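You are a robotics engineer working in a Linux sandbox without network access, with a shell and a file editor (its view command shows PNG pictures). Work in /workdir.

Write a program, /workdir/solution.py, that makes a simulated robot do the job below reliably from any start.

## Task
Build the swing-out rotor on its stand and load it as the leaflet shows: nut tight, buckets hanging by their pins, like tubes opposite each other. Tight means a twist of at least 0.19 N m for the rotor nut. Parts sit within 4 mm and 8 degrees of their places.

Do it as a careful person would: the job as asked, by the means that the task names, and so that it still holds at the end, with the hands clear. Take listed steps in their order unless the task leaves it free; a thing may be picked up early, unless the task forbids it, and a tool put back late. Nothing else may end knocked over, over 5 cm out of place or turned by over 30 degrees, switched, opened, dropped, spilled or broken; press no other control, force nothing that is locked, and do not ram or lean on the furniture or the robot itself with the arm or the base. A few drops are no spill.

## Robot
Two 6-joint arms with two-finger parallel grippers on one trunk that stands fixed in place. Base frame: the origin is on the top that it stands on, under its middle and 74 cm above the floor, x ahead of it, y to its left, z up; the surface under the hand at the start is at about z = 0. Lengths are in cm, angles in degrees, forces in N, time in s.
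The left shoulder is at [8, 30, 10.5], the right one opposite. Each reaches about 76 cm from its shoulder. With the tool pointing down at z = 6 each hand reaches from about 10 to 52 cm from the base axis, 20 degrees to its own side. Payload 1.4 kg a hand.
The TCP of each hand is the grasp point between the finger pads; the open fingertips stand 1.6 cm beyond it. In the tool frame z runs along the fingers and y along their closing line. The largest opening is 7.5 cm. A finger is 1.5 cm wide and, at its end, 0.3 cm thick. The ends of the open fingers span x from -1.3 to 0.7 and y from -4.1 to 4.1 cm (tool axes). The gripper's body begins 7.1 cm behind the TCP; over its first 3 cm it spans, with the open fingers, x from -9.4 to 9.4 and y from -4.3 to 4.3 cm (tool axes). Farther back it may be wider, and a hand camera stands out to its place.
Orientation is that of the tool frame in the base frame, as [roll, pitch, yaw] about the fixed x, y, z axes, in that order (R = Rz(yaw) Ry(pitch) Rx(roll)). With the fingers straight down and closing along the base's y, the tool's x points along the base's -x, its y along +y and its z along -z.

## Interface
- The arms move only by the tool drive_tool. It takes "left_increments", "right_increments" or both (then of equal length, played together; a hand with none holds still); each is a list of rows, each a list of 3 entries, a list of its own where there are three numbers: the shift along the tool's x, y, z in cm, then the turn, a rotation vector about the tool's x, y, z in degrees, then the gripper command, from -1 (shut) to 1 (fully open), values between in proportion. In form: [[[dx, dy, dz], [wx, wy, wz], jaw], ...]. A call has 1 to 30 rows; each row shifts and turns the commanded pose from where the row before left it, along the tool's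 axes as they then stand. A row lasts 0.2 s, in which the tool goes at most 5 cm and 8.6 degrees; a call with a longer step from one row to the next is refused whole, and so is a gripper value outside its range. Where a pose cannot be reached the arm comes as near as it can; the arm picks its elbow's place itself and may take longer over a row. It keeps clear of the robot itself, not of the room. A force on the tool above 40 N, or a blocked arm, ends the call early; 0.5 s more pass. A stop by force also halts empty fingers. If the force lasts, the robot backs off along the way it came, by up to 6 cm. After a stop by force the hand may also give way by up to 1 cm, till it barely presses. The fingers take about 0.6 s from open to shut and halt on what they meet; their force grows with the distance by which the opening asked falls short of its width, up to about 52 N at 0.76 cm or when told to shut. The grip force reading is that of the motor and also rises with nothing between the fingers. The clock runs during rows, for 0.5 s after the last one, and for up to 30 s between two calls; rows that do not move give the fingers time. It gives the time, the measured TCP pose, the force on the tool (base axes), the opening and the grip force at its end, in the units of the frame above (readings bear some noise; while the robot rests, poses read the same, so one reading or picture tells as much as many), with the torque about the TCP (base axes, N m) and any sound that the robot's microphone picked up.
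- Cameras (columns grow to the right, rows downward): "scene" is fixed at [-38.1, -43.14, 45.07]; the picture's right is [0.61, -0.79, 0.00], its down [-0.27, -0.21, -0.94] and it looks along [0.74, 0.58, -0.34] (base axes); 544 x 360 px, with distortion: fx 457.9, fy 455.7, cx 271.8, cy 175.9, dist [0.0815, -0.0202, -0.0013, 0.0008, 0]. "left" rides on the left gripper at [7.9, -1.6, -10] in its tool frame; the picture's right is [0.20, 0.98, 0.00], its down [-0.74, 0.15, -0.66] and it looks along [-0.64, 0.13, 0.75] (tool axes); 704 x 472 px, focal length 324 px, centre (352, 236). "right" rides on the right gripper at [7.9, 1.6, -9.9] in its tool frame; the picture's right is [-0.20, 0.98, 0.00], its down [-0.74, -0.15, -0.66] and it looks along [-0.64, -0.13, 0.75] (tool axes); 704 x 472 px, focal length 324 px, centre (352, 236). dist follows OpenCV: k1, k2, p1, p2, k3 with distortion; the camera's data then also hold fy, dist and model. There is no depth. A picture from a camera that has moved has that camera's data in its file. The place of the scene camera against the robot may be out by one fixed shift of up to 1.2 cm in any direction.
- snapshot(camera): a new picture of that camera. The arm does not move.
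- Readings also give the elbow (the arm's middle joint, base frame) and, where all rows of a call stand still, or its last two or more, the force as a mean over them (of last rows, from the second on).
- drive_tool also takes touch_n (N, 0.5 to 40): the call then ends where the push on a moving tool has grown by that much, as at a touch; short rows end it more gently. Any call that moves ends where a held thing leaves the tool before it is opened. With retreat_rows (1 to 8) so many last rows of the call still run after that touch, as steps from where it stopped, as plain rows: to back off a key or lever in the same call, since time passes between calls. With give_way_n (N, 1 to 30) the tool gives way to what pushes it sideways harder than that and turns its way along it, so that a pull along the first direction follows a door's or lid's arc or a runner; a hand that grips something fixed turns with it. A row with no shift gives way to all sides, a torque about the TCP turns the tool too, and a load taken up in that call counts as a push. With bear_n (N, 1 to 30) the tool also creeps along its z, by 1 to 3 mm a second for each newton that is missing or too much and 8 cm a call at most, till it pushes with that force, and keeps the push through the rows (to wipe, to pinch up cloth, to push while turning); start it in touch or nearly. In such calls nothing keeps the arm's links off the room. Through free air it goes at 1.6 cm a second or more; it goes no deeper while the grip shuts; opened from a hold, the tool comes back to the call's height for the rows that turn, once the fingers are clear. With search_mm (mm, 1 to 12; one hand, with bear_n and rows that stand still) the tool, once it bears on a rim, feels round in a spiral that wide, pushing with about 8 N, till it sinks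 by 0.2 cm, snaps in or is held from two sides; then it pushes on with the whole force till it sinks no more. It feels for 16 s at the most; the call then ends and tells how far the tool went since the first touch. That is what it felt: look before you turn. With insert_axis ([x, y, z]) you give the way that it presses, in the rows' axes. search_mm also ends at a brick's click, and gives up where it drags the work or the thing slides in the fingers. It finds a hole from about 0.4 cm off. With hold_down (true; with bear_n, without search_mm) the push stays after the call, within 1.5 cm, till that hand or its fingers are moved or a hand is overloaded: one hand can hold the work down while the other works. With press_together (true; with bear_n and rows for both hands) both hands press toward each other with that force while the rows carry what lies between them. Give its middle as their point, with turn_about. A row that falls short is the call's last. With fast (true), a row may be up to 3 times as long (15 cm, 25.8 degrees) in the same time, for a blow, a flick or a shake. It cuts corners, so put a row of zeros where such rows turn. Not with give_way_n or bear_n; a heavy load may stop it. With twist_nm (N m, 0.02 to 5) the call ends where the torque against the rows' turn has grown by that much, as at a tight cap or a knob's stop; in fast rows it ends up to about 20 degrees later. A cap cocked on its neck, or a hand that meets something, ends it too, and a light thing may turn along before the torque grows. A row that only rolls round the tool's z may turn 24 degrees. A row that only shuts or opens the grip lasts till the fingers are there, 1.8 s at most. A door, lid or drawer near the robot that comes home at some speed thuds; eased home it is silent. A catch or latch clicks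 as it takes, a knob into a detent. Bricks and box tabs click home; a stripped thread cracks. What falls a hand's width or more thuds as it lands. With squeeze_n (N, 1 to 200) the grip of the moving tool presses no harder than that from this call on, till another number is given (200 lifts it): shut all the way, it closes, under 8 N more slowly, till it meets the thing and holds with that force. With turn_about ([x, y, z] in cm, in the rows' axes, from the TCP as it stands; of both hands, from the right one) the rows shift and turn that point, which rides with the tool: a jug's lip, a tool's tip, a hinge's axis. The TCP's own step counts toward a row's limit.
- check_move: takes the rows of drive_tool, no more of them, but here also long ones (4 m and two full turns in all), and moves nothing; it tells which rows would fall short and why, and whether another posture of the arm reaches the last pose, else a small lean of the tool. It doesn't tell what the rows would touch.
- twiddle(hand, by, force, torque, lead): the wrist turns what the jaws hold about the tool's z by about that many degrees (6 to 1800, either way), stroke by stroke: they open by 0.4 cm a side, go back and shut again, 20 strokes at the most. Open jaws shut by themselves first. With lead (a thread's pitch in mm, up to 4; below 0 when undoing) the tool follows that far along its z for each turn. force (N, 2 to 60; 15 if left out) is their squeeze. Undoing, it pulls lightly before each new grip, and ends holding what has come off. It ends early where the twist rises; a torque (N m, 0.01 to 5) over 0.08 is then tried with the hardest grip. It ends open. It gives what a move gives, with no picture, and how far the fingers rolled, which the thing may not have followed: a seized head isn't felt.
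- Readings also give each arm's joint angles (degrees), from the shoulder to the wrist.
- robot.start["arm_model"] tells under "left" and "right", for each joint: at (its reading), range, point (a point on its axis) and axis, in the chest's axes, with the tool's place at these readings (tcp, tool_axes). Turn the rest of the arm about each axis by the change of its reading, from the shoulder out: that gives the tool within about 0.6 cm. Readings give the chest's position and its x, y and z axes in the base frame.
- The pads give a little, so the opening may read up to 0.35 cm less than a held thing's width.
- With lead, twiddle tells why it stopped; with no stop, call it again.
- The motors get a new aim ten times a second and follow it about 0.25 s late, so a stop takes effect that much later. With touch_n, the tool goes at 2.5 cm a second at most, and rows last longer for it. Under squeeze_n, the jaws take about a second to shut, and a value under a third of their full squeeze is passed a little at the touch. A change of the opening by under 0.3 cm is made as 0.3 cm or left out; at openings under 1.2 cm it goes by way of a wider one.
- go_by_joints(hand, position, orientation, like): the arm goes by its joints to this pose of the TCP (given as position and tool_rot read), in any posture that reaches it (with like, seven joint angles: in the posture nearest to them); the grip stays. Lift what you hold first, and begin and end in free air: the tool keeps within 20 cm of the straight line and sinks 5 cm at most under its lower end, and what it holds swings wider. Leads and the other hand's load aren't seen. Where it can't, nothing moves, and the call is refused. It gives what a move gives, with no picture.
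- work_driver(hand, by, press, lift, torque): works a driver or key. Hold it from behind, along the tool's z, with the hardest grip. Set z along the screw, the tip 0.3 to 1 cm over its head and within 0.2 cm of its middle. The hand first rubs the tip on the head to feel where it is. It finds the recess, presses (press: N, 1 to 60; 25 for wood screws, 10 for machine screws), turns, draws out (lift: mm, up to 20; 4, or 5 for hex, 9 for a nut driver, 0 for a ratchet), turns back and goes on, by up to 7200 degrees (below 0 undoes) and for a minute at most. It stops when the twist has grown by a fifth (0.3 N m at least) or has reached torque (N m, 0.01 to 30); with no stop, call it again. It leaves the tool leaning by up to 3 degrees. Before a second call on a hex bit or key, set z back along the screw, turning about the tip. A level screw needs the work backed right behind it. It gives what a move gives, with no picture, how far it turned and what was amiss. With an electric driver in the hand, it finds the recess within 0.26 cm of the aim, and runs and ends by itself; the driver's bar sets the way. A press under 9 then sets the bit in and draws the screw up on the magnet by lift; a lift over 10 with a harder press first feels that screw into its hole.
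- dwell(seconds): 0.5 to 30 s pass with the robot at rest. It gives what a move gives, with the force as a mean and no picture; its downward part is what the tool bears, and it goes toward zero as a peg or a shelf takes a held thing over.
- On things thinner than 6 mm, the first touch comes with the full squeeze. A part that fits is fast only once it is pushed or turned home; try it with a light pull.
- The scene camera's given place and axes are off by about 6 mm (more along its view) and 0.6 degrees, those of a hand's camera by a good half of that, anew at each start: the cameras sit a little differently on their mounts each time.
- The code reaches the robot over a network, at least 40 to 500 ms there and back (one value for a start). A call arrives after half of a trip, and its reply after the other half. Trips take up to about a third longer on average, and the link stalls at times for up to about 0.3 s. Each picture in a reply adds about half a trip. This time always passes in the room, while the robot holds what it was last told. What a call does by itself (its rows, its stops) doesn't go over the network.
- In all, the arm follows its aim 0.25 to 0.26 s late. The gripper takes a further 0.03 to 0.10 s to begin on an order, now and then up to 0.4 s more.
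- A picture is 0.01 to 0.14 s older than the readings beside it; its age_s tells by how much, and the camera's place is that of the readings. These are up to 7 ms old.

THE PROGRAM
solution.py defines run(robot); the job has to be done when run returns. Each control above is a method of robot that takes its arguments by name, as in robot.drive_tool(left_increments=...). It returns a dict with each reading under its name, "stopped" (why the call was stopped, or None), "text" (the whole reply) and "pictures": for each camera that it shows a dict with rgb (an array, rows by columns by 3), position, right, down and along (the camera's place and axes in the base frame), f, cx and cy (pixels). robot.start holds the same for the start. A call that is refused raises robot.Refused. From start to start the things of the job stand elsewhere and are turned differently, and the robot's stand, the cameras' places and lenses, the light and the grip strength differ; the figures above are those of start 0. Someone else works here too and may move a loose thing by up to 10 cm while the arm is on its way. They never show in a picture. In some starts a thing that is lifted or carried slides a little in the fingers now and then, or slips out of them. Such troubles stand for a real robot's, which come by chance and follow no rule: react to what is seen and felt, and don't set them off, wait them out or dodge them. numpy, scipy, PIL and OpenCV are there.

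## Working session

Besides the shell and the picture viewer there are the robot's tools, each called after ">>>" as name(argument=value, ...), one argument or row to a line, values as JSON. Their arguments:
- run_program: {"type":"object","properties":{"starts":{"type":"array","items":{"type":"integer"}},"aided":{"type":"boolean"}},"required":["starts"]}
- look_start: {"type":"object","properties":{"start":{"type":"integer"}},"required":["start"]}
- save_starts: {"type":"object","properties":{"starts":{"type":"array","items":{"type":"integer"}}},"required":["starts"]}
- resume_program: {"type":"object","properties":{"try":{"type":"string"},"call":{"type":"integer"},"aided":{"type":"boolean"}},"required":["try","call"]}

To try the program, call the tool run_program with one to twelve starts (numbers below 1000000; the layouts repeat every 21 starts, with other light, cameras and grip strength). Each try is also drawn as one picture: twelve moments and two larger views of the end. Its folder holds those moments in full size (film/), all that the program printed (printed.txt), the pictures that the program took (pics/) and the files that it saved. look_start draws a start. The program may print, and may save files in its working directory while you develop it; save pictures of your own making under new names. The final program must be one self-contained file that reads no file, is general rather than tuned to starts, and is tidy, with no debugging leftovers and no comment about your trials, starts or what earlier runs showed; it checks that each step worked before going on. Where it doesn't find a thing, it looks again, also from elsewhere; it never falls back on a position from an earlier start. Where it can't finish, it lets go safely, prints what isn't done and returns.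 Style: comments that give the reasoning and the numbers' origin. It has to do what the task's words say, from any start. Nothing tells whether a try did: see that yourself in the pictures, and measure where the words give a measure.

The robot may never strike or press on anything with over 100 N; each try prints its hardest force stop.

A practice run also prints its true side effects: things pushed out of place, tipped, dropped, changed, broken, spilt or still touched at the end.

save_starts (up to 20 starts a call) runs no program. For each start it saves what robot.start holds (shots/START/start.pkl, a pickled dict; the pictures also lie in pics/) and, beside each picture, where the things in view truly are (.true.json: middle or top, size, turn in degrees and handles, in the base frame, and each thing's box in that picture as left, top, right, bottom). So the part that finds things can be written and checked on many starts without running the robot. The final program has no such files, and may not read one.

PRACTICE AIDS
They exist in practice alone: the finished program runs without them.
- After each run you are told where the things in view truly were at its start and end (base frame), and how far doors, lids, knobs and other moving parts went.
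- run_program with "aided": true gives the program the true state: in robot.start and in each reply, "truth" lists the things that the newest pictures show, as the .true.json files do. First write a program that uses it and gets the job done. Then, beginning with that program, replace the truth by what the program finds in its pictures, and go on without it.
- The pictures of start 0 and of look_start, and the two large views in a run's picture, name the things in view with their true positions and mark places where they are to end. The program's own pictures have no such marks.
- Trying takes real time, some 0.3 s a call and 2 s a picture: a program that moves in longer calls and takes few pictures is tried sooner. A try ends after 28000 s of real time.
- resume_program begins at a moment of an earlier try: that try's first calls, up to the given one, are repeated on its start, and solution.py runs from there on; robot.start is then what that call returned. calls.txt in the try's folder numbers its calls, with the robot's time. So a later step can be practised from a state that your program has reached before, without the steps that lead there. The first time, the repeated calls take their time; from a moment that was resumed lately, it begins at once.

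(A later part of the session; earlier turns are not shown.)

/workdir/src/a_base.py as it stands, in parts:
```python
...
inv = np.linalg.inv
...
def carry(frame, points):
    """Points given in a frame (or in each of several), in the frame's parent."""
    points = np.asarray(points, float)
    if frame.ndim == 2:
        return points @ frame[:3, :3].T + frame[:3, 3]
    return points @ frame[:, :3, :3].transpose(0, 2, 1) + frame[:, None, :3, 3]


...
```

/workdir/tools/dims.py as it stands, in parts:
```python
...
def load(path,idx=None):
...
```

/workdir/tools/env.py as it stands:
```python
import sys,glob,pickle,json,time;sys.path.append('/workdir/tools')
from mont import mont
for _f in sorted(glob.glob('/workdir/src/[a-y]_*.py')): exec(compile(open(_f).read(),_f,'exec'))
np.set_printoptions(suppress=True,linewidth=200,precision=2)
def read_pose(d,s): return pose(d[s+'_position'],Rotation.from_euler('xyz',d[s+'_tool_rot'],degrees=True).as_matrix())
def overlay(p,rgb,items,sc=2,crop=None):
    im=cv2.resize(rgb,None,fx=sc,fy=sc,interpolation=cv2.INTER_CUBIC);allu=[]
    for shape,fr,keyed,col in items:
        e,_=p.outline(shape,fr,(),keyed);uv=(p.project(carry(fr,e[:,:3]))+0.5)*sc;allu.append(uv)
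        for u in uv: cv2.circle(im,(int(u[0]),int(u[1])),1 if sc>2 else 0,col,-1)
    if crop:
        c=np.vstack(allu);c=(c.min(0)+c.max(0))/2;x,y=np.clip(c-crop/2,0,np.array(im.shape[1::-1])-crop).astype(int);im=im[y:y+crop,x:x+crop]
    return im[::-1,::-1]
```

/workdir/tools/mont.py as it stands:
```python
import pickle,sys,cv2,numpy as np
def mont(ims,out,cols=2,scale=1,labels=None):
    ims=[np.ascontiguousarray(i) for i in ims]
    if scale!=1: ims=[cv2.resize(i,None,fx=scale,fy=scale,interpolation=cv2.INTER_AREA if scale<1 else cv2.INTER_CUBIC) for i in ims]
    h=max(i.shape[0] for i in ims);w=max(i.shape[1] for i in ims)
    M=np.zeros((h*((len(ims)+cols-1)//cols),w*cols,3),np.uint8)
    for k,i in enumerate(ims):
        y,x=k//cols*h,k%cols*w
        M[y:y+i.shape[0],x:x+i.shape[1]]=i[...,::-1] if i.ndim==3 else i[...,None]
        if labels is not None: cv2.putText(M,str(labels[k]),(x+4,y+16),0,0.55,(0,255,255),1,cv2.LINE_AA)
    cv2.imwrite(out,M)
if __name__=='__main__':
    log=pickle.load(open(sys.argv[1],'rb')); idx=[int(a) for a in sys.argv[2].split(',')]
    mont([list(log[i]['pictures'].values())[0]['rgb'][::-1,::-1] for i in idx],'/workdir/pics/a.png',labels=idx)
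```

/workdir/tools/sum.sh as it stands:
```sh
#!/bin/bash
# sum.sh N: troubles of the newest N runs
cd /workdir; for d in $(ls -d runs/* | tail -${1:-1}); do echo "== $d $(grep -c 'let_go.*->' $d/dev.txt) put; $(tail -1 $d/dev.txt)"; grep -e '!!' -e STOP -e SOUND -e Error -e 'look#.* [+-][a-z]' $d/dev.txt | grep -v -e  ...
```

>>> run_program(
  starts=[1,2,3,4,5,6],
  aided=true,
)

```text
start 1: the program ran to its end; ended at 343 s after 153 calls; force stops 0; side effects: ro rotor is still touched; picture: runs/026_start1/film.png
truly, at the start (base frame, cm): rotor stand middle [28.1, 6.3, 6.3], turned -29.0 degrees; collar middle [40.7, 12.7, 0.6], turned 122.0 degrees; rotor middle [25.3, 26.2, 1.3], turned -72.0 degrees; thick washer middle [37.0, -42.9, 0.4], turned -68.0 degrees; swing bucket middle [29.0, 42.4, 4.0], turned -98.0 degrees; tube sleeve middle [43.1, -39.0, 4.3], turned -163.0 degrees; yellow tube middle [46.5, -7.5, 6.6], turned -82.0 degrees; swing bucket middle [46.9, 47.9, 4.0], turned -113.0 degrees; tube sleeve middle [32.9, -10.8, 4.3], turned -56.0 degrees; red tube middle [48.3, -20.6, 6.6], turned -82.0 degrees; swing bucket middle [44.2, 35.5, 4.0], turned -51.0 degrees; tube sleeve middle [24.7, -10.3, 4.3], turned -147.0 degrees; yellow tube middle [47.1, -11.9, 6.6], turned -82.0 degrees; swing bucket middle [48.6, 16.1, 4.0], turned 131.0 degrees; tube sleeve middle [12.8, -11.1, 4.3], turned -170.0 degrees; red tube middle [47.7, -16.3, 6.6], turned -82.0 degrees
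truly, at the end (base frame, cm): rotor stand middle [28.1, 6.3, 6.3], turned -29.0 degrees; collar middle [28.1, 6.3, 7.2], turned 135.0 degrees; rotor middle [28.1, 6.1, 15.0], turned -120.0 degrees; thick washer middle [37.0, -42.9, 0.4], turned -68.0 degrees; swing bucket middle [29.0, 42.4, 4.0], turned -98.0 degrees; tube sleeve middle [43.1, -39.0, 4.3], turned -163.0 degrees; yellow tube middle [46.5, -7.5, 6.6], turned -82.0 degrees; swing bucket middle [46.9, 47.9, 4.0], turned -113.0 degrees; tube sleeve middle [32.9, -10.8, 4.3], turned -56.0 degrees; red tube middle [48.3, -20.6, 6.6], turned -82.0 degrees; swing bucket middle [44.2, 35.5, 4.0], turned -51.0 degrees; tube sleeve middle [24.7, -10.3, 4.3], turned -147.0 degrees; yellow tube middle [47.1, -11.9, 6.6], turned -82.0 degrees; swing bucket middle [48.6, 16.1, 4.0], turned 131.0 degrees; tube sleeve middle [12.8, -11.1, 4.3], turned -170.0 degrees; red tube middle [47.7, -16.3, 6.6], turned -82.0 degrees
the stand is not where it was
the stand is not where it was
the stand is not where it was
the stand is not where it was
EXC Trouble('the stand is not where it was')

start 2: the program ran to its end; ended at 818 s after 429 calls; force stops 0; side effects: ro bucket1 is still touched; picture: runs/026_start2/film.png
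truly, at the start (base frame, cm): rotor stand middle [32.7, 16.0, 6.3], turned 76.0 degrees; collar middle [21.2, 22.9, 0.6], turned -48.0 degrees; rotor middle [19.9, 36.4, 1.3], turned 92.0 degrees; swing bucket middle [3.2, 48.2, 4.0], turned -68.0 degrees; tube sleeve middle [-1.5, 10.8, 4.3], turned 116.0 degrees; yellow tube middle [36.6, 1.8, 6.6], turned -89.0 degrees; swing bucket middle [13.4, 52.6, 4.0], turned -147.0 degrees; tube sleeve middle [51.5, -7.6, 4.3], turned -73.0 degrees; red tube middle [36.9, -11.4, 6.6], turned -89.0 degrees; swing bucket middle [29.0, 50.0, 4.0], turned -60.0 degrees; yellow tube middle [36.7, -2.6, 6.6], turned -89.0 degrees; swing bucket middle [36.6, 30.1, 4.0], turned -82.0 degrees; tube sleeve middle [3.1, 18.0, 4.3], turned 8.0 degrees; red tube middle [36.8, -7.0, 6.6], turned -89.0 degrees; rotor nut middle [9.8, 0.3, 0.9], turned 118.0 degrees; leaflet middle [54.1, 24.1, 13.3], turned -83.0 degrees
truly, at the end (base frame, cm): rotor stand middle [32.7, 16.0, 6.3], turned 76.0 degrees; rotor middle [32.7, 16.0, 9.1], turned -12.0 degrees; thick washer middle [32.7, 16.0, 10.8], turned 165.0 degrees; tube sleeve middle [-1.5, 10.8, 4.3], turned 116.0 degrees; yellow tube middle [36.6, 1.8, 6.6], turned -89.0 degrees; swing bucket middle [13.4, 52.3, 8.0], turned -147.0 degrees; red tube middle [36.9, -11.4, 6.6], turned -89.0 degrees; swing bucket middle [29.0, 50.0, 4.0], turned -60.0 degrees; yellow tube middle [36.7, -2.6, 6.6], turned -89.0 degrees; swing bucket middle [36.6, 30.1, 4.0], turned -82.0 degrees; tube sleeve middle [3.1, 18.0, 4.3], turned 8.0 degrees; red tube middle [36.8, -7.0, 6.6], turned -89.0 degrees; rotor nut middle [32.7, 16.0, 12.1], turned 175.0 degrees
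the bucket does not sit right
the bucket cannot be brought to its place in this grip
the bucket cannot be brought to its place in this grip
the bucket cannot be brought to its place in this grip
EXC Trouble('the bucket cannot be brought to its place in this grip')

start 3: the program ran to its end; ended at 373 s after 192 calls; force stops 0; side effects: none; picture: runs/026_start3/film.png
truly, at the start (base frame, cm): rotor stand middle [31.3, 17.8, 6.3], turned 10.0 degrees; collar middle [24.9, -25.9, 0.6], turned -126.0 degrees; rotor middle [24.6, 34.9, 1.3], turned -91.0 degrees; swing bucket middle [16.1, 49.9, 4.0], turned -170.0 degrees; tube sleeve middle [28.0, 0.0, 4.3], turned 4.0 degrees; yellow tube middle [37.2, -6.7, 6.6], turned -92.0 degrees; swing bucket middle [26.9, 53.2, 4.0], turned 161.0 degrees; tube sleeve middle [15.0, 2.1, 4.3], turned 78.0 degrees; red tube middle [36.8, -19.9, 6.6], turned -92.0 degrees; swing bucket middle [41.0, 39.4, 4.0], turned -19.0 degrees; tube sleeve middle [18.1, -5.0, 4.3], turned -81.0 degrees; yellow tube middle [37.1, -11.1, 6.6], turned -92.0 degrees; swing bucket middle [39.5, 30.7, 4.0], turned -53.0 degrees; red tube middle [36.9, -15.5, 6.6], turned -92.0 degrees; rotor nut middle [5.7, -7.6, 0.9], turned 169.0 degrees; tube holder middle [37.0, -13.3, 3.5], turned -92.0 degrees
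truly, at the end (base frame, cm): rotor stand middle [31.3, 17.8, 6.3], turned 10.0 degrees; rotor middle [31.4, 17.7, 9.1], turned -171.0 degrees; thick washer middle [31.4, 17.7, 10.8], turned -39.0 degrees; swing bucket middle [16.1, 49.9, 4.0], turned -170.0 degrees; tube sleeve middle [28.0, 0.0, 4.3], turned 4.0 degrees; yellow tube middle [37.2, -6.7, 6.6], turned -92.0 degrees; swing bucket middle [26.9, 53.2, 4.0], turned 161.0 degrees; tube sleeve middle [15.0, 2.1, 4.3], turned 78.0 degrees; swing bucket middle [41.0, 39.4, 4.0], turned -19.0 degrees; tube sleeve middle [18.1, -5.0, 4.3], turned -81.0 degrees; yellow tube middle [37.1, -11.1, 6.6], turned -92.0 degrees; swing bucket middle [39.5, 30.7, 4.0], turned -53.0 degrees; tube sleeve middle [36.3, 0.1, 4.3], turned -87.0 degrees; rotor nut middle [-9.0, 5.3, 0.9], turned -21.0 degrees; leaflet middle [60.5, 24.3, 13.3], turned -86.0 degrees; tube holder middle [37.0, -13.3, 3.5], turned -92.0 degrees
the nut is not seen in its place
the nut is not where it was
the nut is not where it was
the nut is not where it was
EXC Trouble('the nut is not where it was')

start 4: the program ran to its end; ended at 372 s after 192 calls; force stops 0; side effects: ro nut is still touched; picture: runs/026_start4/film.png
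truly, at the start (base frame, cm): rotor stand middle [33.0, 8.2, 6.3], turned -2.0 degrees; collar middle [51.0, -27.4, 0.6], turned -93.0 degrees; rotor middle [22.0, 31.2, 1.3], turned 162.0 degrees; thick washer middle [20.2, -4.8, 0.4], turned -47.0 degrees; swing bucket middle [25.1, 45.9, 4.0], turned 155.0 degrees; tube sleeve middle [23.9, -11.9, 4.3], turned -96.0 degrees; yellow tube middle [45.4, -4.9, 6.6], turned -84.0 degrees; swing bucket middle [37.1, 49.8, 4.0], turned -57.0 degrees; tube sleeve middle [21.4, -24.6, 4.3], turned -102.0 degrees; red tube middle [46.8, -18.1, 6.6], turned -84.0 degrees; swing bucket middle [54.6, 36.4, 4.0], turned 44.0 degrees; tube sleeve middle [28.1, -5.7, 4.3], turned -168.0 degrees; yellow tube middle [45.9, -9.3, 6.6], turned -84.0 degrees; swing bucket middle [41.6, 31.7, 4.0], turned 136.0 degrees; tube sleeve middle [34.5, -32.6, 4.3], turned -121.0 degrees; red tube middle [46.3, -13.7, 6.6], turned -84.0 degrees
truly, at the end (base frame, cm): rotor stand middle [33.0, 8.2, 6.3], turned -2.0 degrees; rotor middle [33.0, 8.2, 9.1], turned 90.0 degrees; thick washer middle [33.1, 8.3, 10.8], turned -34.0 degrees; swing bucket middle [25.1, 45.9, 4.0], turned 155.0 degrees; tube sleeve middle [23.9, -11.9, 4.3], turned -96.0 degrees; yellow tube middle [45.4, -4.9, 6.6], turned -84.0 degrees; swing bucket middle [37.1, 49.8, 4.0], turned -57.0 degrees; tube sleeve middle [21.4, -24.6, 4.3], turned -102.0 degrees; red tube middle [46.8, -18.1, 6.6], turned -84.0 degrees; swing bucket middle [54.6, 36.4, 4.0], turned 44.0 degrees; tube sleeve middle [28.1, -5.7, 4.3], turned -168.0 degrees; yellow tube middle [45.9, -9.3, 6.6], turned -84.0 degrees; swing bucket middle [41.6, 31.7, 4.0], turned 136.0 degrees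; tube sleeve middle [34.5, -32.6, 4.3], turned -121.0 degrees; red tube middle [46.3, -13.7, 6.6], turned -84.0 degrees; rotor nut middle [33.0, 8.2, 12.9], turned 88.0 degrees
the washer is not where it was
the stand is not where it was
the nut is not seen in the hand
the nut is not seen in the hand
the nut is not seen in the hand
EXC Trouble('the nut is not seen in the hand')

start 5: the program ran to its end; ended at 1951 s after 889 calls; force stops 0; side effects: ro tube1 is still touched; picture: runs/026_start5/film.png
truly, at the start (base frame, cm): rotor stand middle [33.1, 14.1, 6.3], turned 105.0 degrees; collar middle [15.0, 4.6, 0.6], turned -137.0 degrees; rotor middle [27.9, 38.3, 1.3], turned 101.0 degrees; thick washer middle [39.8, -33.3, 0.4], turned -111.0 degrees; swing bucket middle [9.6, 51.3, 4.0], turned 49.0 degrees; tube sleeve middle [30.3, -11.4, 4.3], turned -112.0 degrees; yellow tube middle [46.4, -12.5, 6.6], turned -94.0 degrees; swing bucket middle [24.7, 57.4, 4.0], turned -157.0 degrees; tube sleeve middle [23.9, -6.3, 4.3], turned 61.0 degrees; red tube middle [45.4, -25.6, 6.6], turned -94.0 degrees; swing bucket middle [53.8, 35.2, 4.0], turned -138.0 degrees; tube sleeve middle [35.0, -1.2, 4.3], turned 32.0 degrees; yellow tube middle [46.1, -16.8, 6.6], turned -94.0 degrees; swing bucket middle [43.9, 29.8, 4.0], turned -121.0 degrees; tube sleeve middle [28.3, -23.4, 4.3], turned -112.0 degrees; red tube middle [45.7, -21.2, 6.6], turned -94.0 degrees
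truly, at the end (base frame, cm): rotor stand middle [33.1, 14.1, 6.3], turned 105.0 degrees; rotor middle [33.1, 14.1, 9.1], turned 14.0 degrees; thick washer middle [33.1, 14.1, 10.8], turned -49.0 degrees; swing bucket middle [39.3, 15.6, 6.7], turned 14.0 degrees; tube sleeve middle [31.4, 20.3, 7.8], turned -39.0 degrees; yellow tube middle [39.5, 15.5, 10.1], turned -67.0 degrees; swing bucket middle [34.8, 7.9, 6.7], turned 104.0 degrees; tube sleeve middle [39.4, 15.5, 7.8], turned 107.0 degrees; red tube middle [28.8, 13.6, 23.5], turned -47.0 degrees; tube sleeve middle [34.8, 8.0, 7.8], turned 42.0 degrees; yellow tube middle [26.9, 12.7, 10.1], turned -49.0 degrees; swing bucket middle [31.5, 20.3, 6.7], turned 104.0 degrees; red tube middle [34.7, 8.1, 10.1], turned -108.0 degrees; rotor nut middle [33.1, 14.1, 12.1], turned 50.0 degrees; leaflet middle [64.4, 2.9, 13.3], turned -84.0 degrees
the right hand is held back
the nut is not seen in the hand
the left hand is held back
the left hand is held back
the right hand is held back
the right arm fell short
the red tube cannot be brought to its place in this grip
the red tube cannot be brought to its place in this grip
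EXC Trouble('the red tube cannot be brought to its place in this grip')

start 6: the program ran to its end; ended at 1721 s after 793 calls; force stops 0; side effects: none; picture: runs/026_start6/film.png
truly, at the start (base frame, cm): rotor stand middle [33.0, 17.5, 6.3], turned 26.0 degrees; collar middle [18.4, 24.1, 0.6], turned 73.0 degrees; rotor middle [25.8, 40.8, 1.3], turned -84.0 degrees; thick washer middle [45.4, 13.6, 0.4], turned -8.0 degrees; swing bucket middle [20.6, 55.3, 4.0], turned -115.0 degrees; tube sleeve middle [57.0, -13.8, 4.3], turned 169.0 degrees; yellow tube middle [37.6, -4.8, 6.6], turned -69.0 degrees; swing bucket middle [32.2, 57.2, 4.0], turned 52.0 degrees; tube sleeve middle [29.9, -24.0, 4.3], turned 17.0 degrees; red tube middle [42.4, -17.1, 6.6], turned -69.0 degrees; swing bucket middle [51.9, 49.0, 4.0], turned 19.0 degrees; tube sleeve middle [8.4, 11.2, 4.3], turned 24.0 degrees; yellow tube middle [39.2, -8.9, 6.6], turned -69.0 degrees; swing bucket middle [44.2, 34.8, 4.0], turned 80.0 degrees; tube sleeve middle [16.9, 2.0, 4.3], turned -16.0 degrees; red tube middle [40.8, -13.0, 6.6], turned -69.0 degrees
truly, at the end (base frame, cm): rotor stand middle [33.0, 17.5, 6.3], turned 25.0 degrees; rotor middle [33.0, 17.5, 9.1], turned -158.0 degrees; thick washer middle [33.0, 17.5, 10.8], turned -28.0 degrees; swing bucket middle [35.5, 11.6, 6.7], turned 113.0 degrees; tube sleeve middle [30.7, 23.5, 7.8], turned -106.0 degrees; yellow tube middle [35.5, 11.5, 10.1], turned -60.0 degrees; swing bucket middle [38.8, 19.9, 6.7], turned 22.0 degrees; tube sleeve middle [27.1, 15.3, 7.8], turned 74.0 degrees; red tube middle [27.1, 15.3, 10.1], turned -16.0 degrees; swing bucket middle [30.7, 23.5, 6.7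], turned -68.0 degrees; tube sleeve middle [35.5, 11.6, 7.8], turned 36.0 degrees; yellow tube middle [30.8, 23.4, 10.1], turned -39.0 degrees; swing bucket middle [27.0, 15.2, 6.7], turned 22.0 degrees; tube sleeve middle [38.8, 19.9, 7.8], turned 44.0 degrees; red tube middle [38.7, 19.8, 10.1], turned -46.0 degrees; rotor nut middle [33.0, 17.5, 12.1], turned 102.0 degrees
the left hand is held back
```

```bash
cd /workdir; tools/sum.sh 6
```

```text
== runs/026_start1 1 put;  153  cpu 25 pics 53
  89   look#35 r []  +washer[ 37.4 -43.7   0. ]
 136    sight L seat(stand [28.5  6.2  7.8]) !! the stand is not where it was
 145   sight L seat(stand [28.5  6.2  7.8]) !! the stand is not where it was
 149   sight L seat(stand [28.5  6.2  7.8]) !! the stand is not where it was
 153   sight L seat(stand [28.5  6.2  7.8]) !! the stand is not where it was
== runs/026_start2 4 put;  429  cpu 36 pics 85
 411   let_go L seat(rotor [39.3 14.4  3. ]) [0. 0. 0.] !! the bucket does not sit right
 425    bring L seat(rotor [39.3 14.4  3. ]) !! the bucket cannot be brought to its place in this grip
 427   bring L seat(rotor [39.3 14.4  3. ]) !! the bucket cannot be brought to its place in this grip
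 429   bring L seat(rotor [39.3 14.4  3. ]) !! the bucket cannot be brought to its place in this grip
== runs/026_start3 3 put;  192  cpu 31 pics 62
 180   let_go L seat(stand [31.5 18.2 12. ]) [0. 0. 0.] !! the nut is not seen in its place
 184   pick L nut[31.5 18.2 12. ] (16,2) !! the nut is not where it was
 188   pick L nut[31.5 18.2 12. ] (21,2) !! the nut is not where it was
 192   pick L nut[31.5 18.2 12. ] (13,3) !! the nut is not where it was
== runs/026_start4 3 put;  192  cpu 27 pics 61
 121    look#42 l -washer[20.3 -5.  -0. ] +washer[22.2 -0.2  0. ]
 121   pick L washer[20.3 -5.  -0. ] (28,3) !! the washer is not where it was
 175    sight L seat(stand [33.2  8.1 12.1]) !! the stand is not where it was
 179   sight L seat(stand [33.1  8.1 12.1]) !! the nut is not seen in the hand
 188   sight L seat(stand [33.2  8.1 12.1]) !! the nut is not seen in the hand
 192   sight L seat(stand [33.2  8.1 12.1]) !! the nut is not seen in the hand
== runs/026_start5 15 put;  889  cpu 62 pics 198
 195    sight L seat(stand [33.2 14.1 12. ]) !! the nut is not seen in the hand
 680   pick L sleeve[ 30.5 -11.6   0. ] (26,5) !! the left hand is held back
 687   pick L sleeve[ 30.5 -11.7   0. ] (30,5) !! the left hand is held back
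 885    bring R seat(sleeve [31.5 20.2  4.1]) !! the right arm fell short
 887   bring R seat(sleeve [31.5 20.2  4.1]) !! the red tube cannot be brought to its place in this grip
 889   bring R seat(sleeve [31.5 20.2  4.1]) !! the red tube cannot be brought to its place in this grip
== runs/026_start6 17 put;  793  cpu 55 pics 186
 703   pick L red tube[ 40.8 -13.5   0.6] (29,9) !! the left hand is held back
```

```bash
cd /workdir && cat > tools/at.sh <<'X'
#!/bin/bash
# at.sh RUN FROM TO
cd /workdir; awk -v a=$2 -v b=$3 '$1+0>=a && $1+0<=b' runs/$1/dev.txt | grep -v -e 'search (' -e '=== state' -e 'fit_one' -e 'insert ->' ${4:+-e "$4"} | cut -c1-${W:-190}
X
chmod +x tools/at.sh; tools/at.sh 026_start1 128 146; echo; tools/at.sh 026_start2 385 425; echo; tools/at.sh 026_start3 160 184; echo; tools/at.sh 026_start4 168 188
```

```text
 128    look#46 l [True] rot q0.85 s0.91 x5
 131    arrive z3.0 [-0.8  0.9 -3.7] [ 0.4 -1.7 -0.1] rot 0.3
 132    look#47 l [True] rot q0.79 s0.87 x2
 134   pick L rotor[25.1 26.5  7.5] (35,4) -> True gap 3.53 posture [-11.  19.  10.  19.  10.]
 135    bring -> [0. 0. 0.] posture [-47.  32.  16.   8.  10.]
 136     look#48 l [True, None] rot q0.76 s0.77 x2 | sta q0.53 s0.07 x1 | sta q0.48 s0.08 x1
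 136    sight L seat(stand [28.5  6.2  7.8]) !! the stand is not where it was
 136   insert L seat(stand [28.5  6.2  7.8]) !! the stand is not where it was
 138  recover ->  
 139   bring -> [0. 0. 0.] posture [-47.  33.  16.   8.  11.]
 140    look#49 l [True, True] rot q0.77 s0.77 x0 | sta q0.52 s0.10 x13 | sle q0.93 s0.88 x22 | sle q0.89 s0.94 x114 | yel q0.91 s0.69 x51
 140   sight ->  rel [ 0.46 -0.33  5.61] tilt 1.0 twist 1.0 F [2.3, -0.4, -1.7]
 144   arrive z12.8 [-0.4  1.  10. ] [ 0.6 -1.1  0.6] [ 0.4 -0.2 -3.3] [ 0.7 -0.5  0.3] rot 0.1
 145    look#50 l [True, None] rot q0.76 s0.77 x0 | sta q0.47 s0.07 x6 | sta q0.17 s0.21 x9
 145   sight L seat(stand [28.5  6.2  7.8]) !! the stand is not where it was
 145  insert L seat(stand [28.5  6.2  7.8]) !! the stand is not where it was

 385    look#73 l [True, True] sta q0.68 s0.13 x0 | nut q0.95 s0.75 x2
 385   nut_height L nut[33.2 16.1 11.3] -> 0.07 
 385  tighten ->   5.9s
 385   plan bucket[ 3.1 48.5 -0. ] seat(rotor [39.3 14.4  3. ]) -> (8.98,L,(1,5),seat(rotor [39.3 14.4  3. ])) 
 387    look#74 l [True] buc q0.76 s1.00 x6
 390    arrive z8.1 [0.6 5.  1.1] [-0.1  0.7  0.4] rot 0.3
 391    look#75 l [True] buc q0.77 s0.98 x3
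 393   pick L bucket[ 3.  48.2  3.3] (1,5) -> True gap 3.86 posture [99. 18. 11. 23. 17.]
 396      look#76 l [True, True, None] rot q0.74 s0.33 x3 | buc q0.78 s0.77 x6
 396     sight ->  rel [-2.74  0.05 10.33] tilt 0.2 twist -1.4 F [-0.6, -0.1, -1.4]
 397    bring -> [0. 0. 0.] posture [-25.  37.  19.  20.  18.]
 398     look#77 l [True, True, None] rot q0.74 s0.29 x1 | buc q0.75 s0.76 x3
 398    sight ->  rel [ 0.55 -0.47  7.63] tilt 0.2 twist -0.1 F [1.9, -2.4, 2.6]
 400    arrive z9.6 [-5.   3.3  9.5] [ 0.4  0.4 -1.6] rot 0.3
 401     look#78 l [True, True, None] rot q0.81 s0.29 x2 | buc q0.77 s0.76 x4
 401    sight ->  rel [0.02 0.04 6.72] tilt 0.2 twist -0.3 F [3.3, -2.6, 1.2]
 405    arrive z4.2 [ 0.8 -1.1  0.8] [-0.3 -0.2 -1.3] [0.6 0.2 1.3] [ 0.6  0.  -0.1] rot 0.2
 406     look#79 l [True, True, None] rot q0.57 s0.37 x3 | buc q0.56 s0.52 x2
 406    sight ->  rel [-0.04 -0.03  1.2 ] tilt 0.3 twist -0.1 F [4.3, -1.6, -0.4]
 407    lower -> True rel [-0.   -0.01  0.52] tilt 0.1 twist -0.1 F [2.5, -0.7, 0.6]
 408    lower -> True rel [ 0.11 -0.09 -0.03] tilt 0.3 twist -0.1 F [3.5, -0.3, 0.9]
 411    look#80 l [True, None, None] rot q0.47 s0.30 x129 | buc q0.50 s0.66 x18 | yel q0.70 s0.51 x29 | rot q0.24 s0.41 x8
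 411   let_go L seat(rotor [39.3 14.4  3. ]) [0. 0. 0.] !! the bucket does not sit right
 413  recover ->  
 413   plan bucket[13.4 53.1 -0. ] seat(rotor [39.3 14.4  3. ]) -> (6.15,L,(35,4),seat(rotor [39.3 14.4  3. ])) 
 415    look#81 l [True] buc q0.82 s1.00 x14
 418    arrive z8.1 [ 1.3  3.6 -3.2] [-0.1 -0.3 -1.8] rot 0.6
 419    look#82 l [True] buc q0.81 s0.96 x10
 420    arrive z8.1 [1.  0.2 0.9] rot 0.3
 421    look#83 l [True] buc q0.82 s0.94 x3
 422    arrive z8.1 [-1.   0.  -0.8] rot 0.2
 423    look#84 l [True] buc q0.82 s0.96 x2
 425   pick L bucket[13.3 52.7  3. ] (35,4) -> True gap 3.89 posture [ 72.  24.  11. -49.  11.]
 425    bring L seat(rotor [39.3 14.4  3. ]) !! the bucket cannot be brought to its place in this grip
 425   insert L seat(rotor [39.3 14.4  3. ]) !! the bucket cannot be brought to its place in this grip

 160    bring -> [0. 0. 0.] posture [-24.  28.  15.   2.  -1.]
 161     look#53 l [True, True] sta q0.79 s0.25 x0 | nut q0.56 s0.58 x18
 161    sight ->  rel [-0.5   0.28  1.27] tilt 0.7 twist -0.0 F [3.3, -1.7, 2.0]
 165    arrive z12.8 [-3.1 -0.4  2.7] [-0.1 -0.7 -0.4] [-0.1 -0.2  2.3] [ 0.1 -0.4  0.1] rot 0.1
 166     look#54 l [True, True] sta q0.74 s0.31 x2 | nut q0.64 s0.59 x31 | nut q0.63 s0.59 x5
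 166    sight ->  rel [-0.52  0.13  0.2 ] tilt 6.1 twist -0.0 F [2.1, -1.7, 1.2]
 168    arrive z12.8 [ 0.1  0.3 -2.6] [-0.2 -0.4 -0. ] rot 0.3
 169     look#55 l [True, True] sta q0.68 s0.33 x1 | nut q0.69 s0.58 x3
 169    sight ->  rel [-0.06  0.04  0.76] tilt 1.0 twist -0.0 F [2.2, -1.1, 1.1]
 170    arrive z12.8 [-0.1 -0.2  1. ] rot 0.4
 171     look#56 l [True, True] sta q0.71 s0.31 x2 | nut q0.71 s0.59 x1
 171    sight ->  rel [-0.09  0.    0.61] tilt 0.2 twist -0.0 F [1.5, -0.1, 0.7]
 174    arrive z12.8 [-0.6  0.3 -0.2] [ 1.  -0.8  0.9] [0.1 0.4 0.4] rot 0.2
 175     look#57 l [True, True] sta q0.69 s0.31 x1 | nut q0.70 s0.60 x1
 175    sight ->  rel [-0.05  0.07  0.7 ] tilt 0.4 twist 0.0 F [2.8, -1.3, 1.3]
 176    lower -> True rel [-0.07  0.04  0.09] tilt 0.4 twist -0.0 F [3.4, -2.1, 2.6]
 177    lower -> True rel [ 0.    0.03 -0.06] tilt 0.4 twist -0.0 F [2.9, -0.3, 1.5]
 180    look#58 l [False, True] sta q0.75 s0.27 x1 | nut q0.11 s0.78 x15 | nut q0.08 s0.66 x6
 180   let_go L seat(stand [31.5 18.2 12. ]) [0. 0. 0.] !! the nut is not seen in its place
 182  recover ->  
 182   plan nut[31.5 18.2 12. ] seat(stand [31.5 18.2 12. ]) -> (9.48,L,(16,2),seat(stand [31.5 18.2 12. ])) 
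 184    look#59 l [False] nut q0.04 s0.73 x10 | nut q0.06 s0.71 x6
 184   pick L nut[31.5 18.2 12. ] (16,2) !! the nut is not where it was

 168    arrive z1.8 [ 0.6  1.3 -2.1] [ 0.8 -0.5  0.7] rot 0.2
 169    look#54 l [True] nut q0.64 s1.00 x28 | nut q0.65 s1.00 x4
 170    arrive z1.8 [-1.   0.5  0.2] rot 0.2
 171    look#55 l [True] nut q0.68 s1.00 x3
 173   pick L nut[ 15.9 -20.1   6.3] (5,5) -> True gap 3.13 posture [-79.  51.   8.  35.  18.]
 174    bring -> [0. 0. 0.] posture [-39.  34.  15.   2.  19.]
 175     look#56 l [True, None] rot q0.24 s0.71 x2 | sta q0.74 s0.07 x3 | nut q0.44 s0.60 x4 | rot q0.24 s0.71 x4 | sta q0.48 s0.06 x2 | nut q0.53 s0.53 x4
 175    sight L seat(stand [33.2  8.1 12.1]) !! the stand is not where it was
 175   insert L seat(stand [33.2  8.1 12.1]) !! the stand is not where it was
 177  recover ->  
 178   bring -> [0. 0. 0.] posture [-39.  35.  14.   1.  19.]
 179    look#57 l [False, True] rot q0.23 s0.70 x5 | sta q0.62 s0.07 x2 | nut q0.44 s0.49 x24 | rot q0.22 s0.70 x2 | nut q0.49 s0.52 x3
 179   sight L seat(stand [33.1  8.1 12.1]) !! the nut is not seen in the hand
 179  insert L seat(stand [33.1  8.1 12.1]) !! the nut is not seen in the hand
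 181  recover ->  
 182   bring -> [0. 0. 0.] posture [-39.  35.  15.   1.  19.]
 183    look#58 l [True, True] rot q0.20 s0.70 x1 | sta q0.73 s0.07 x1 | nut q0.51 s0.52 x12 | rot q0.23 s0.70 x1
 183   sight ->  rel [0.17 0.38 1.62] tilt 2.7 twist -0.0 F [1.3, -0.6, 1.6]
 187   arrive z12.8 [ 1.2 -1.3 -4. ] [ 1.8  0.2 -4.2] [ 2.4 -0.1 -0.1] [ 1.6 -0.8 -0.3] rot 0.6
 188    look#59 l [False, None] rot q0.23 s0.71 x3 | sta q0.44 s0.05 x5 | nut q0.35 s0.51 x11 | rot q0.23 s0.70 x4 | sta q0.37 s0.05 x1 | nut q0.39 s0.71 x5
 188   sight L seat(stand [33.2  8.1 12.1]) !! the nut is not seen in the hand
 188  insert L seat(stand [33.2  8.1 12.1]) !! the nut is not seen in the hand
```

```bash
cd /workdir && cat tools/show.py | head -40; python3 tools/show.py 026_start1 48 50 -s 1 && cp pics/show.png pics/s1.png; python3 tools/show.py 026_start2 79 80 -s 1 && cp pics/show.png pics/s2.png;  python3 -c "
import cv2,numpy as np
cv2.imwrite('pics/show.png',np.vstack([cv2.imread('pics/s1.png'),cv2.imread('pics/s2.png')]))"
```

```text
# usage: show.py RUN n1 n2 ... [-s scale] : looks with the map's outlines drawn in
import sys;exec(open('/workdir/tools/env.py').read())
a=sys.argv[1:];opt={}
while len(a)>2 and a[-2].startswith('-'): opt[a[-2]]=a[-1];a=a[:-2]
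run=glob.glob('/workdir/runs/%s*'%a[0])[0];sc=float(opt.get('-s',1));crop=int(opt.get('-c',0))
SH={v.name:v for v in list(globals().values()) if isinstance(v,Shape)}
class H: pass
ims=[]
for n in a[1:]:
    rgb=cv2.imread(run+'/p%03d.png'%int(n))[...,::-1].copy()
    try: d=pickle.load(open(run+'/look%03d.pkl'%int(n),'rb'))
    except Exception: ims.append(cv2.resize(rgb,None,fx=sc,fy=sc)[::-1,::-1]);continue
    h=H();h.eye=H();h.eye.mount=h.eye.given_mount=d['mount'];h.gap=d['gap']
    p=Picture(dict(f=d.get('f',324),cx=352,cy=236,right=EX,down=EY,along=EZ,position=(0,0,0),rgb=rgb),h);p.camera=d['camera'];p.mask_hand()
    im=cv2.resize(rgb,None,fx=sc,fy=sc,interpolation=cv2.INTER_CUBIC);mid=[]
    for i,(name,fr,tk,w) in enumerate(d['things']):
        if name=='rack' and '-r' not in opt: continue
        e,_=p.outline(SH[name],fr,[(SH[o[0]],o[1]) for j,o in enumerate(d['things']) if j!=i],tk) if name!='rack' else (np.array([(x,y,z) for x in(-9,9) for y in(-3.1,3.1) for z in np.linspace(0,7,30)]),0)
        uv=(p.project(carry(fr,e[:,:3]))+0.5)*sc
        if w and not mid and len(uv): mid=[uv.mean(0)]
        if '-n' not in opt:
          for u in uv[::int(opt.get('-e',1))]: cv2.circle(im,(int(u[0]),int(u[1])),0 if sc<2.5 else 1,(0,255,0) if w else (255,0,255),-1)
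    if crop:
        c=mid[0] if mid else np.array([300,300])*sc;x,y=np.clip(c-crop/2,0,np.array(im.shape[1::-1])-crop).astype(int);im=im[y:y+crop,x:x+crop]
    im=np.ascontiguousarray(im[::-1,::-1]);cv2.putText(im,n,(4,16),0,0.6,(255,255,0),2);ims.append(im)
cols=int(opt.get('-w',max(1,min(len(ims),1500//ims[0].shape[1]))))
while len(ims)%cols: ims.append(0*ims[0])
cv2.imwrite('/workdir/pics/show.png',np.vstack([np.hstack(ims[i:i+cols]) for i in range(0,len(ims),cols)])[...,::-1])
```

View /workdir/pics/show.png

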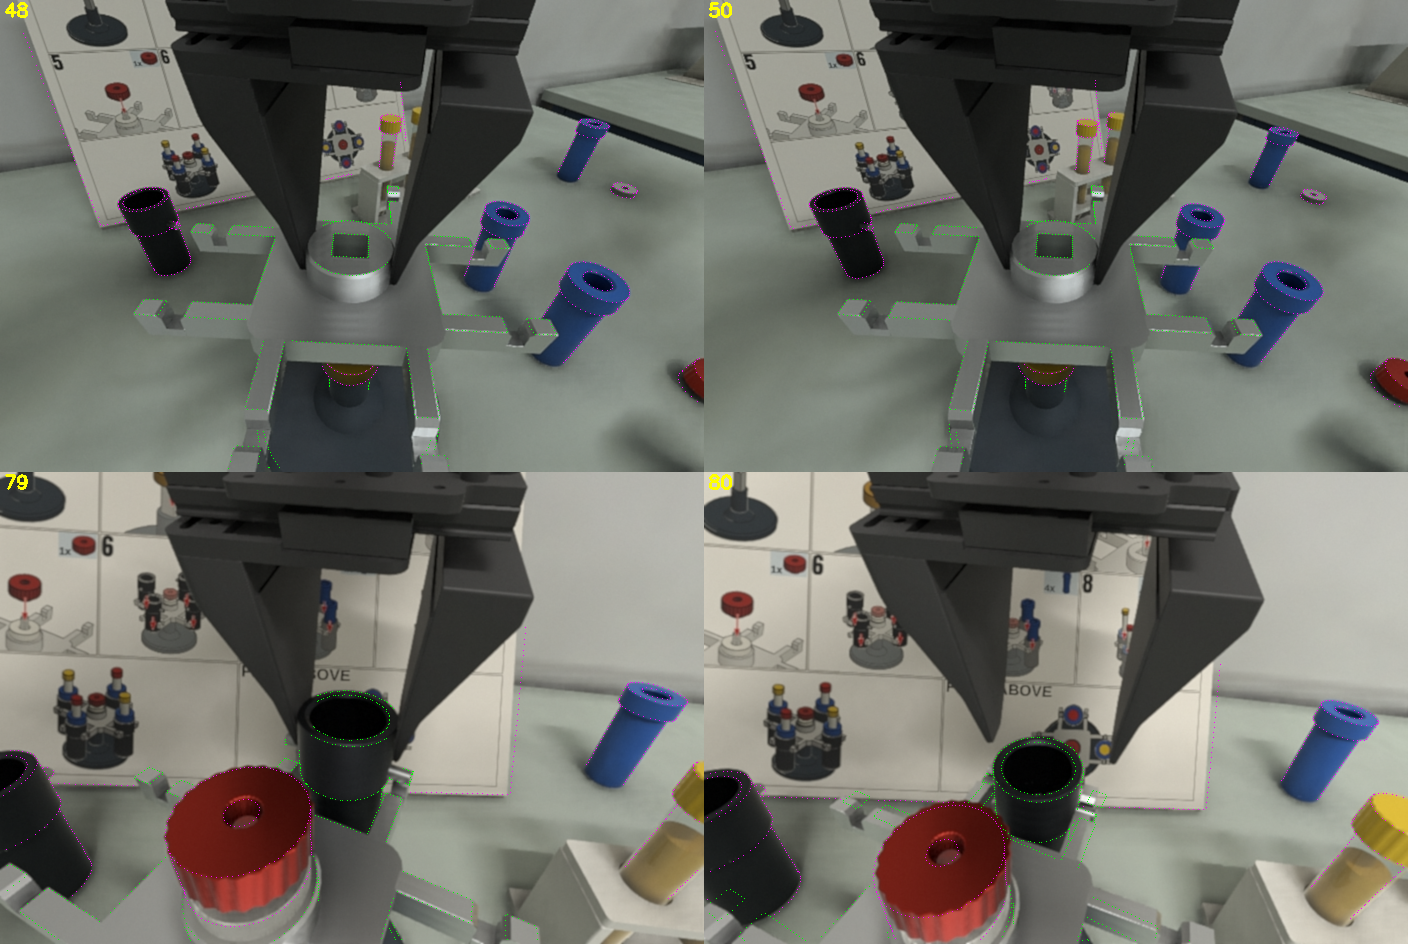

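```bash
cd /workdir && python3 tools/show.py 026_start3 53 54 57 58 -s 1.5 -c 370 -w 4 && cp pics/show.png pics/s1.png; python3 tools/show.py 026_start4 55 56 57 59 -s 1.5 -c 370 -w 4 && cp pics/show.png pics/s2.png;  python3 -c "
import cv2,numpy as np
cv2.imwrite('pics/show.png',np.vstack([cv2.imread('pics/s1.png'),cv2.imread('pics/s2.png')]))"; tools/at.sh 026_start3 140 160; tools/at.sh 026_start4 104 118 arrive;  tools/at.sh 026_start4 134 160 arrive
```

```text
 140    arrive z12.8 [-1.2 -0.4 -1.7] [ 0.6 -0.3  1.4] [0.2 0.3 0.3] rot 0.2
 141     look#47 l [True, True] sta q0.75 s0.33 x4 | was q0.83 s0.61 x0
 141    sight ->  rel [ 0.03 -0.02  2.32] tilt 0.3 twist 0.0 F [1.2, -0.3, 1.4]
 142    lower -> True rel [ 0.04 -0.05  1.54] tilt 0.3 twist -0.0 F [1.1, -0.8, 1.6]
 144    lower -> True rel [ 0.05 -0.06 -0.05] tilt 0.2 twist 0.0 F [0.7, 0.2, 2.2]
 147    look#48 l [True, True] sta q0.68 s0.40 x5 | was q0.98 s0.65 x1
 147   let_go L seat(stand [31.5 18.2 10.4]) [0. 0. 0.] ->  
 147   plan nut[ 5.8 -7.3  0. ] seat(stand [31.5 18.2 12. ]) -> (8.91,L,(17,2),seat(stand [31.5 18.2 12. ])) 
 149    look#49 l [True] nut q0.77 s1.00 x1
 151    look#50 l [True] nut q0.82 s1.00 x2
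 154    arrive z1.8 [ 4.5 -1.1 -1.6] [ 0.4 -0.3  0.5] rot 0.2
 155    look#51 l [True] nut q0.69 s1.00 x5
 156    arrive z1.8 [ 0.1  0.1 -0.9] rot 0.3
 157    look#52 l [True] nut q0.67 s1.00 x2
 159   pick L nut[ 5.9 -7.2  8.9] (17,2) -> True gap 3.13 posture [-90.  37.  11. -16.  -1.]
 160    bring -> [0. 0. 0.] posture [-24.  28.  15.   2.  -1.]
 108     look#38 l [True, True] rot q0.83 s0.74 x0 | sta q0.84 s0.27 x1
 108    sight ->  rel [ 0.15 -0.02  2.69] tilt 0.3 twist 0.1 F [1.2, -1.3, -1.3]
 111     look#39 l [True, True] rot q0.82 s0.74 x0 | sta q0.84 s0.28 x6
 111    sight ->  rel [0.06 0.04 2.65] tilt 0.2 twist 0.0 F [1.5, -0.4, -1.6]
 112    lower -> True rel [-0.01  0.02  2.02] tilt 0.2 twist 0.0 F [1.5, -1.6, 0.6]
 114    lower -> True rel [0.01 0.05 0.11] tilt 0.1 twist 0.1 F [3.3, -2.8, 4.0]
 117    look#40 l [True, True] rot q0.70 s0.83 x4 | sta q0.84 s0.28 x9
 117   let_go L seat(stand [33.1  8.1  7.8]) [0. 0. 0.] ->  
 117   plan washer[20.3 -5.  -0. ] seat(stand [33.1  8.1 10.4]) -> (7.78,L,(28,3),seat(stand [33.1  8.1 10.4])) 
 134    bring -> [0. 0. 0.] posture [-38.  35.  16.  -0.  18.]
 135     look#46 l [True, True] rot q0.24 s0.79 x15 | sta q0.83 s0.09 x8 | was q0.76 s0.62 x2 | rot q0.25 s0.78 x7
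 135    sight ->  rel [-0.36 -0.37  3.41] tilt 1.0 twist 0.0 F [1.0, 0.4, 0.6]
 140     look#47 l [True, True] rot q0.25 s0.78 x5 | sta q0.67 s0.08 x7 | was q0.84 s0.62 x1 | rot q0.24 s0.78 x2
 140    sight ->  rel [-0.2  -0.1   2.28] tilt 0.4 twist -0.0 F [0.3, -0.2, 1.0]
 145     look#48 l [True, True] rot q0.27 s0.79 x2 | sta q0.67 s0.09 x2 | was q0.85 s0.63 x1 | rot q0.27 s0.79 x2
 145    sight ->  rel [-0.07  0.09  2.53] tilt 0.6 twist -0.0 F [-1.6, 0.4, -0.4]
 150     look#49 l [True, True] rot q0.25 s0.79 x4 | sta q0.67 s0.08 x1 | was q0.86 s0.63 x1 | rot q0.26 s0.79 x2
 150    sight ->  rel [-0.05 -0.04  2.42] tilt 0.4 twist 0.0 F [-0.3, 0.8, -0.8]
 155     look#50 l [True, True] rot q0.25 s0.78 x1 | sta q0.66 s0.08 x2 | was q0.84 s0.63 x1 | rot q0.26 s0.78 x1
 155    sight ->  rel [ 0.07 -0.06  2.2 ] tilt 0.1 twist 0.0 F [-2.0, 1.9, -1.5]
 156    lower -> True rel [-0.02 -0.13  1.64] tilt 0.2 twist -0.0 F [0.8, -1.4, 1.4]
 158    lower -> True rel [-0.03 -0.05 -0.06] tilt 0.2 twist -0.0 F [-1.5, 2.0, 0.0]
```

View /workdir/pics/show.png

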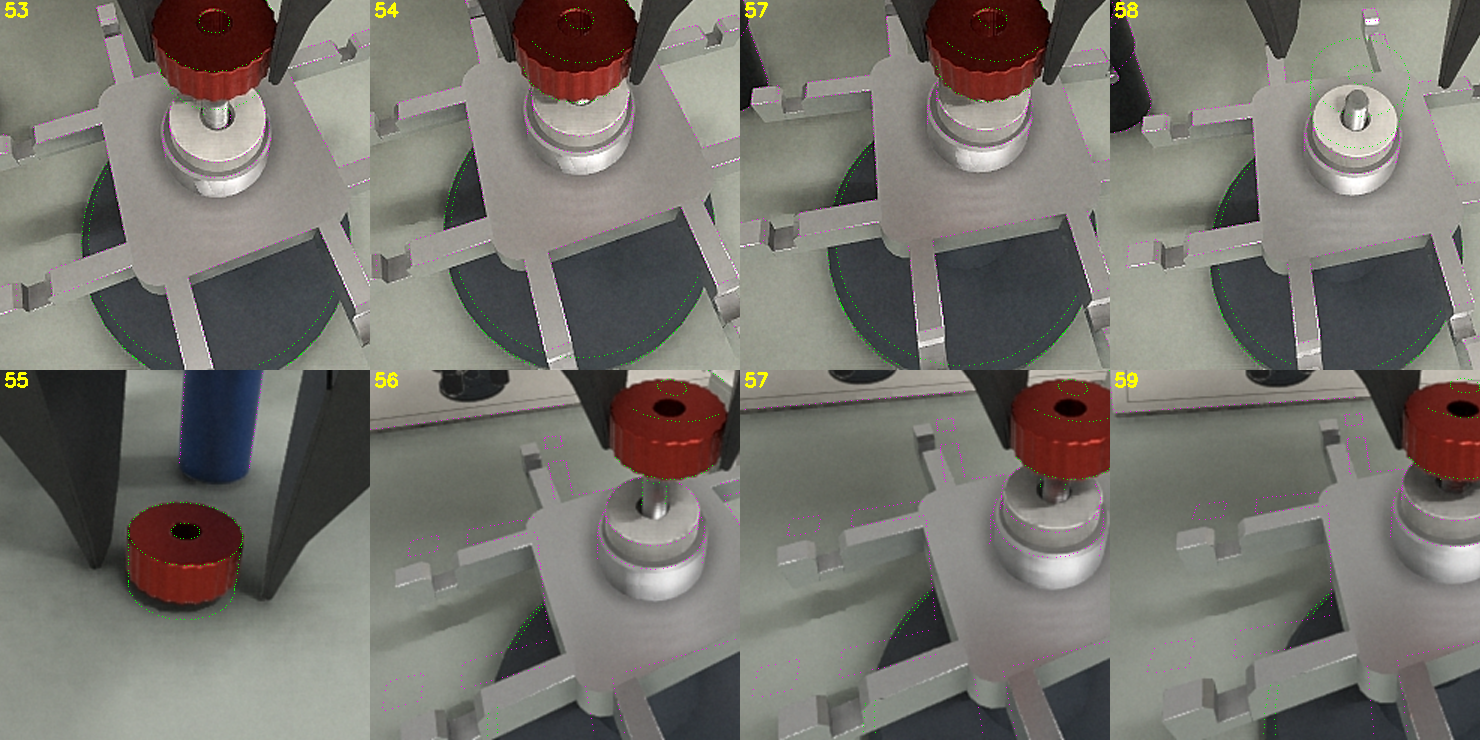

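```bash
cd /workdir && tools/at.sh 026_start4 117 134 arrive; python3 - <<'E'
import cv2,numpy as np,pickle
exec(open('/workdir/tools/env.py').read())
ims=[]
for run,n in (('026_start4',55),('026_start4',57),('026_start3',51),('026_start2',73),('026_start2',79),('026_start6',75)):
    d=pickle.load(open(f'runs/{run}/look{n:03d}.pkl','rb'));im=cv2.imread(f'runs/{run}/p{n:03d}.png')
    fr=[t[1] for t in d['things'] if t[0]=='nut'][0]
    c=carry(inv(d['camera']),carry(fr,[0,0,0.7]));u=c[:2]/c[2]*d['f']+(351.5,235.5);r=int(2.6/c[2]*d['f'])
    M=np.array([[-240/r,0,240+240/r*u[0]],[0,-240/r,240+240/r*u[1]]])
    ims.append((255*(cv2.warpAffine(im,M,(480,480),flags=cv2.INTER_CUBIC)/255.)**0.6).astype(np.uint8))
cv2.imwrite('pics/show.png',np.vstack([np.hstack(ims[:3]),np.hstack(ims[3:])]))
E
```

```text
 117    look#40 l [True, True] rot q0.70 s0.83 x4 | sta q0.84 s0.28 x9
 117   let_go L seat(stand [33.1  8.1  7.8]) [0. 0. 0.] ->  
 117   plan washer[20.3 -5.  -0. ] seat(stand [33.1  8.1 10.4]) -> (7.78,L,(28,3),seat(stand [33.1  8.1 10.4])) 
 119    look#41 l [True] was q0.91 s1.00 x13
 121    look#42 l [False] was q0.00 s1.00 x0 | was q0.00 s1.00 x0 -washer[20.3 -5.  -0. ] +washer[22.2 -0.2  0. ]
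 121   pick L washer[20.3 -5.  -0. ] (28,3) !! the washer is not where it was
 123  recover ->  
 123   plan washer[22.2 -0.2  0. ] seat(stand [33.1  8.1 10.4]) -> (7.78,L,(11,5),seat(stand [33.1  8.1 10.4])) 
 125    look#43 l [True] sta q0.58 s0.62 x51 | was q0.82 s1.00 x1
 127    look#44 l [True] was q0.75 s1.00 x7
 131    look#45 l [True] was q0.61 s1.00 x2
 133   pick L washer[22.1  0.   8.9] (11,5) -> True gap 2.92 posture [-62.  34.  11.  12.  17.]
 134    bring -> [0. 0. 0.] posture [-38.  35.  16.  -0.  18.]
```

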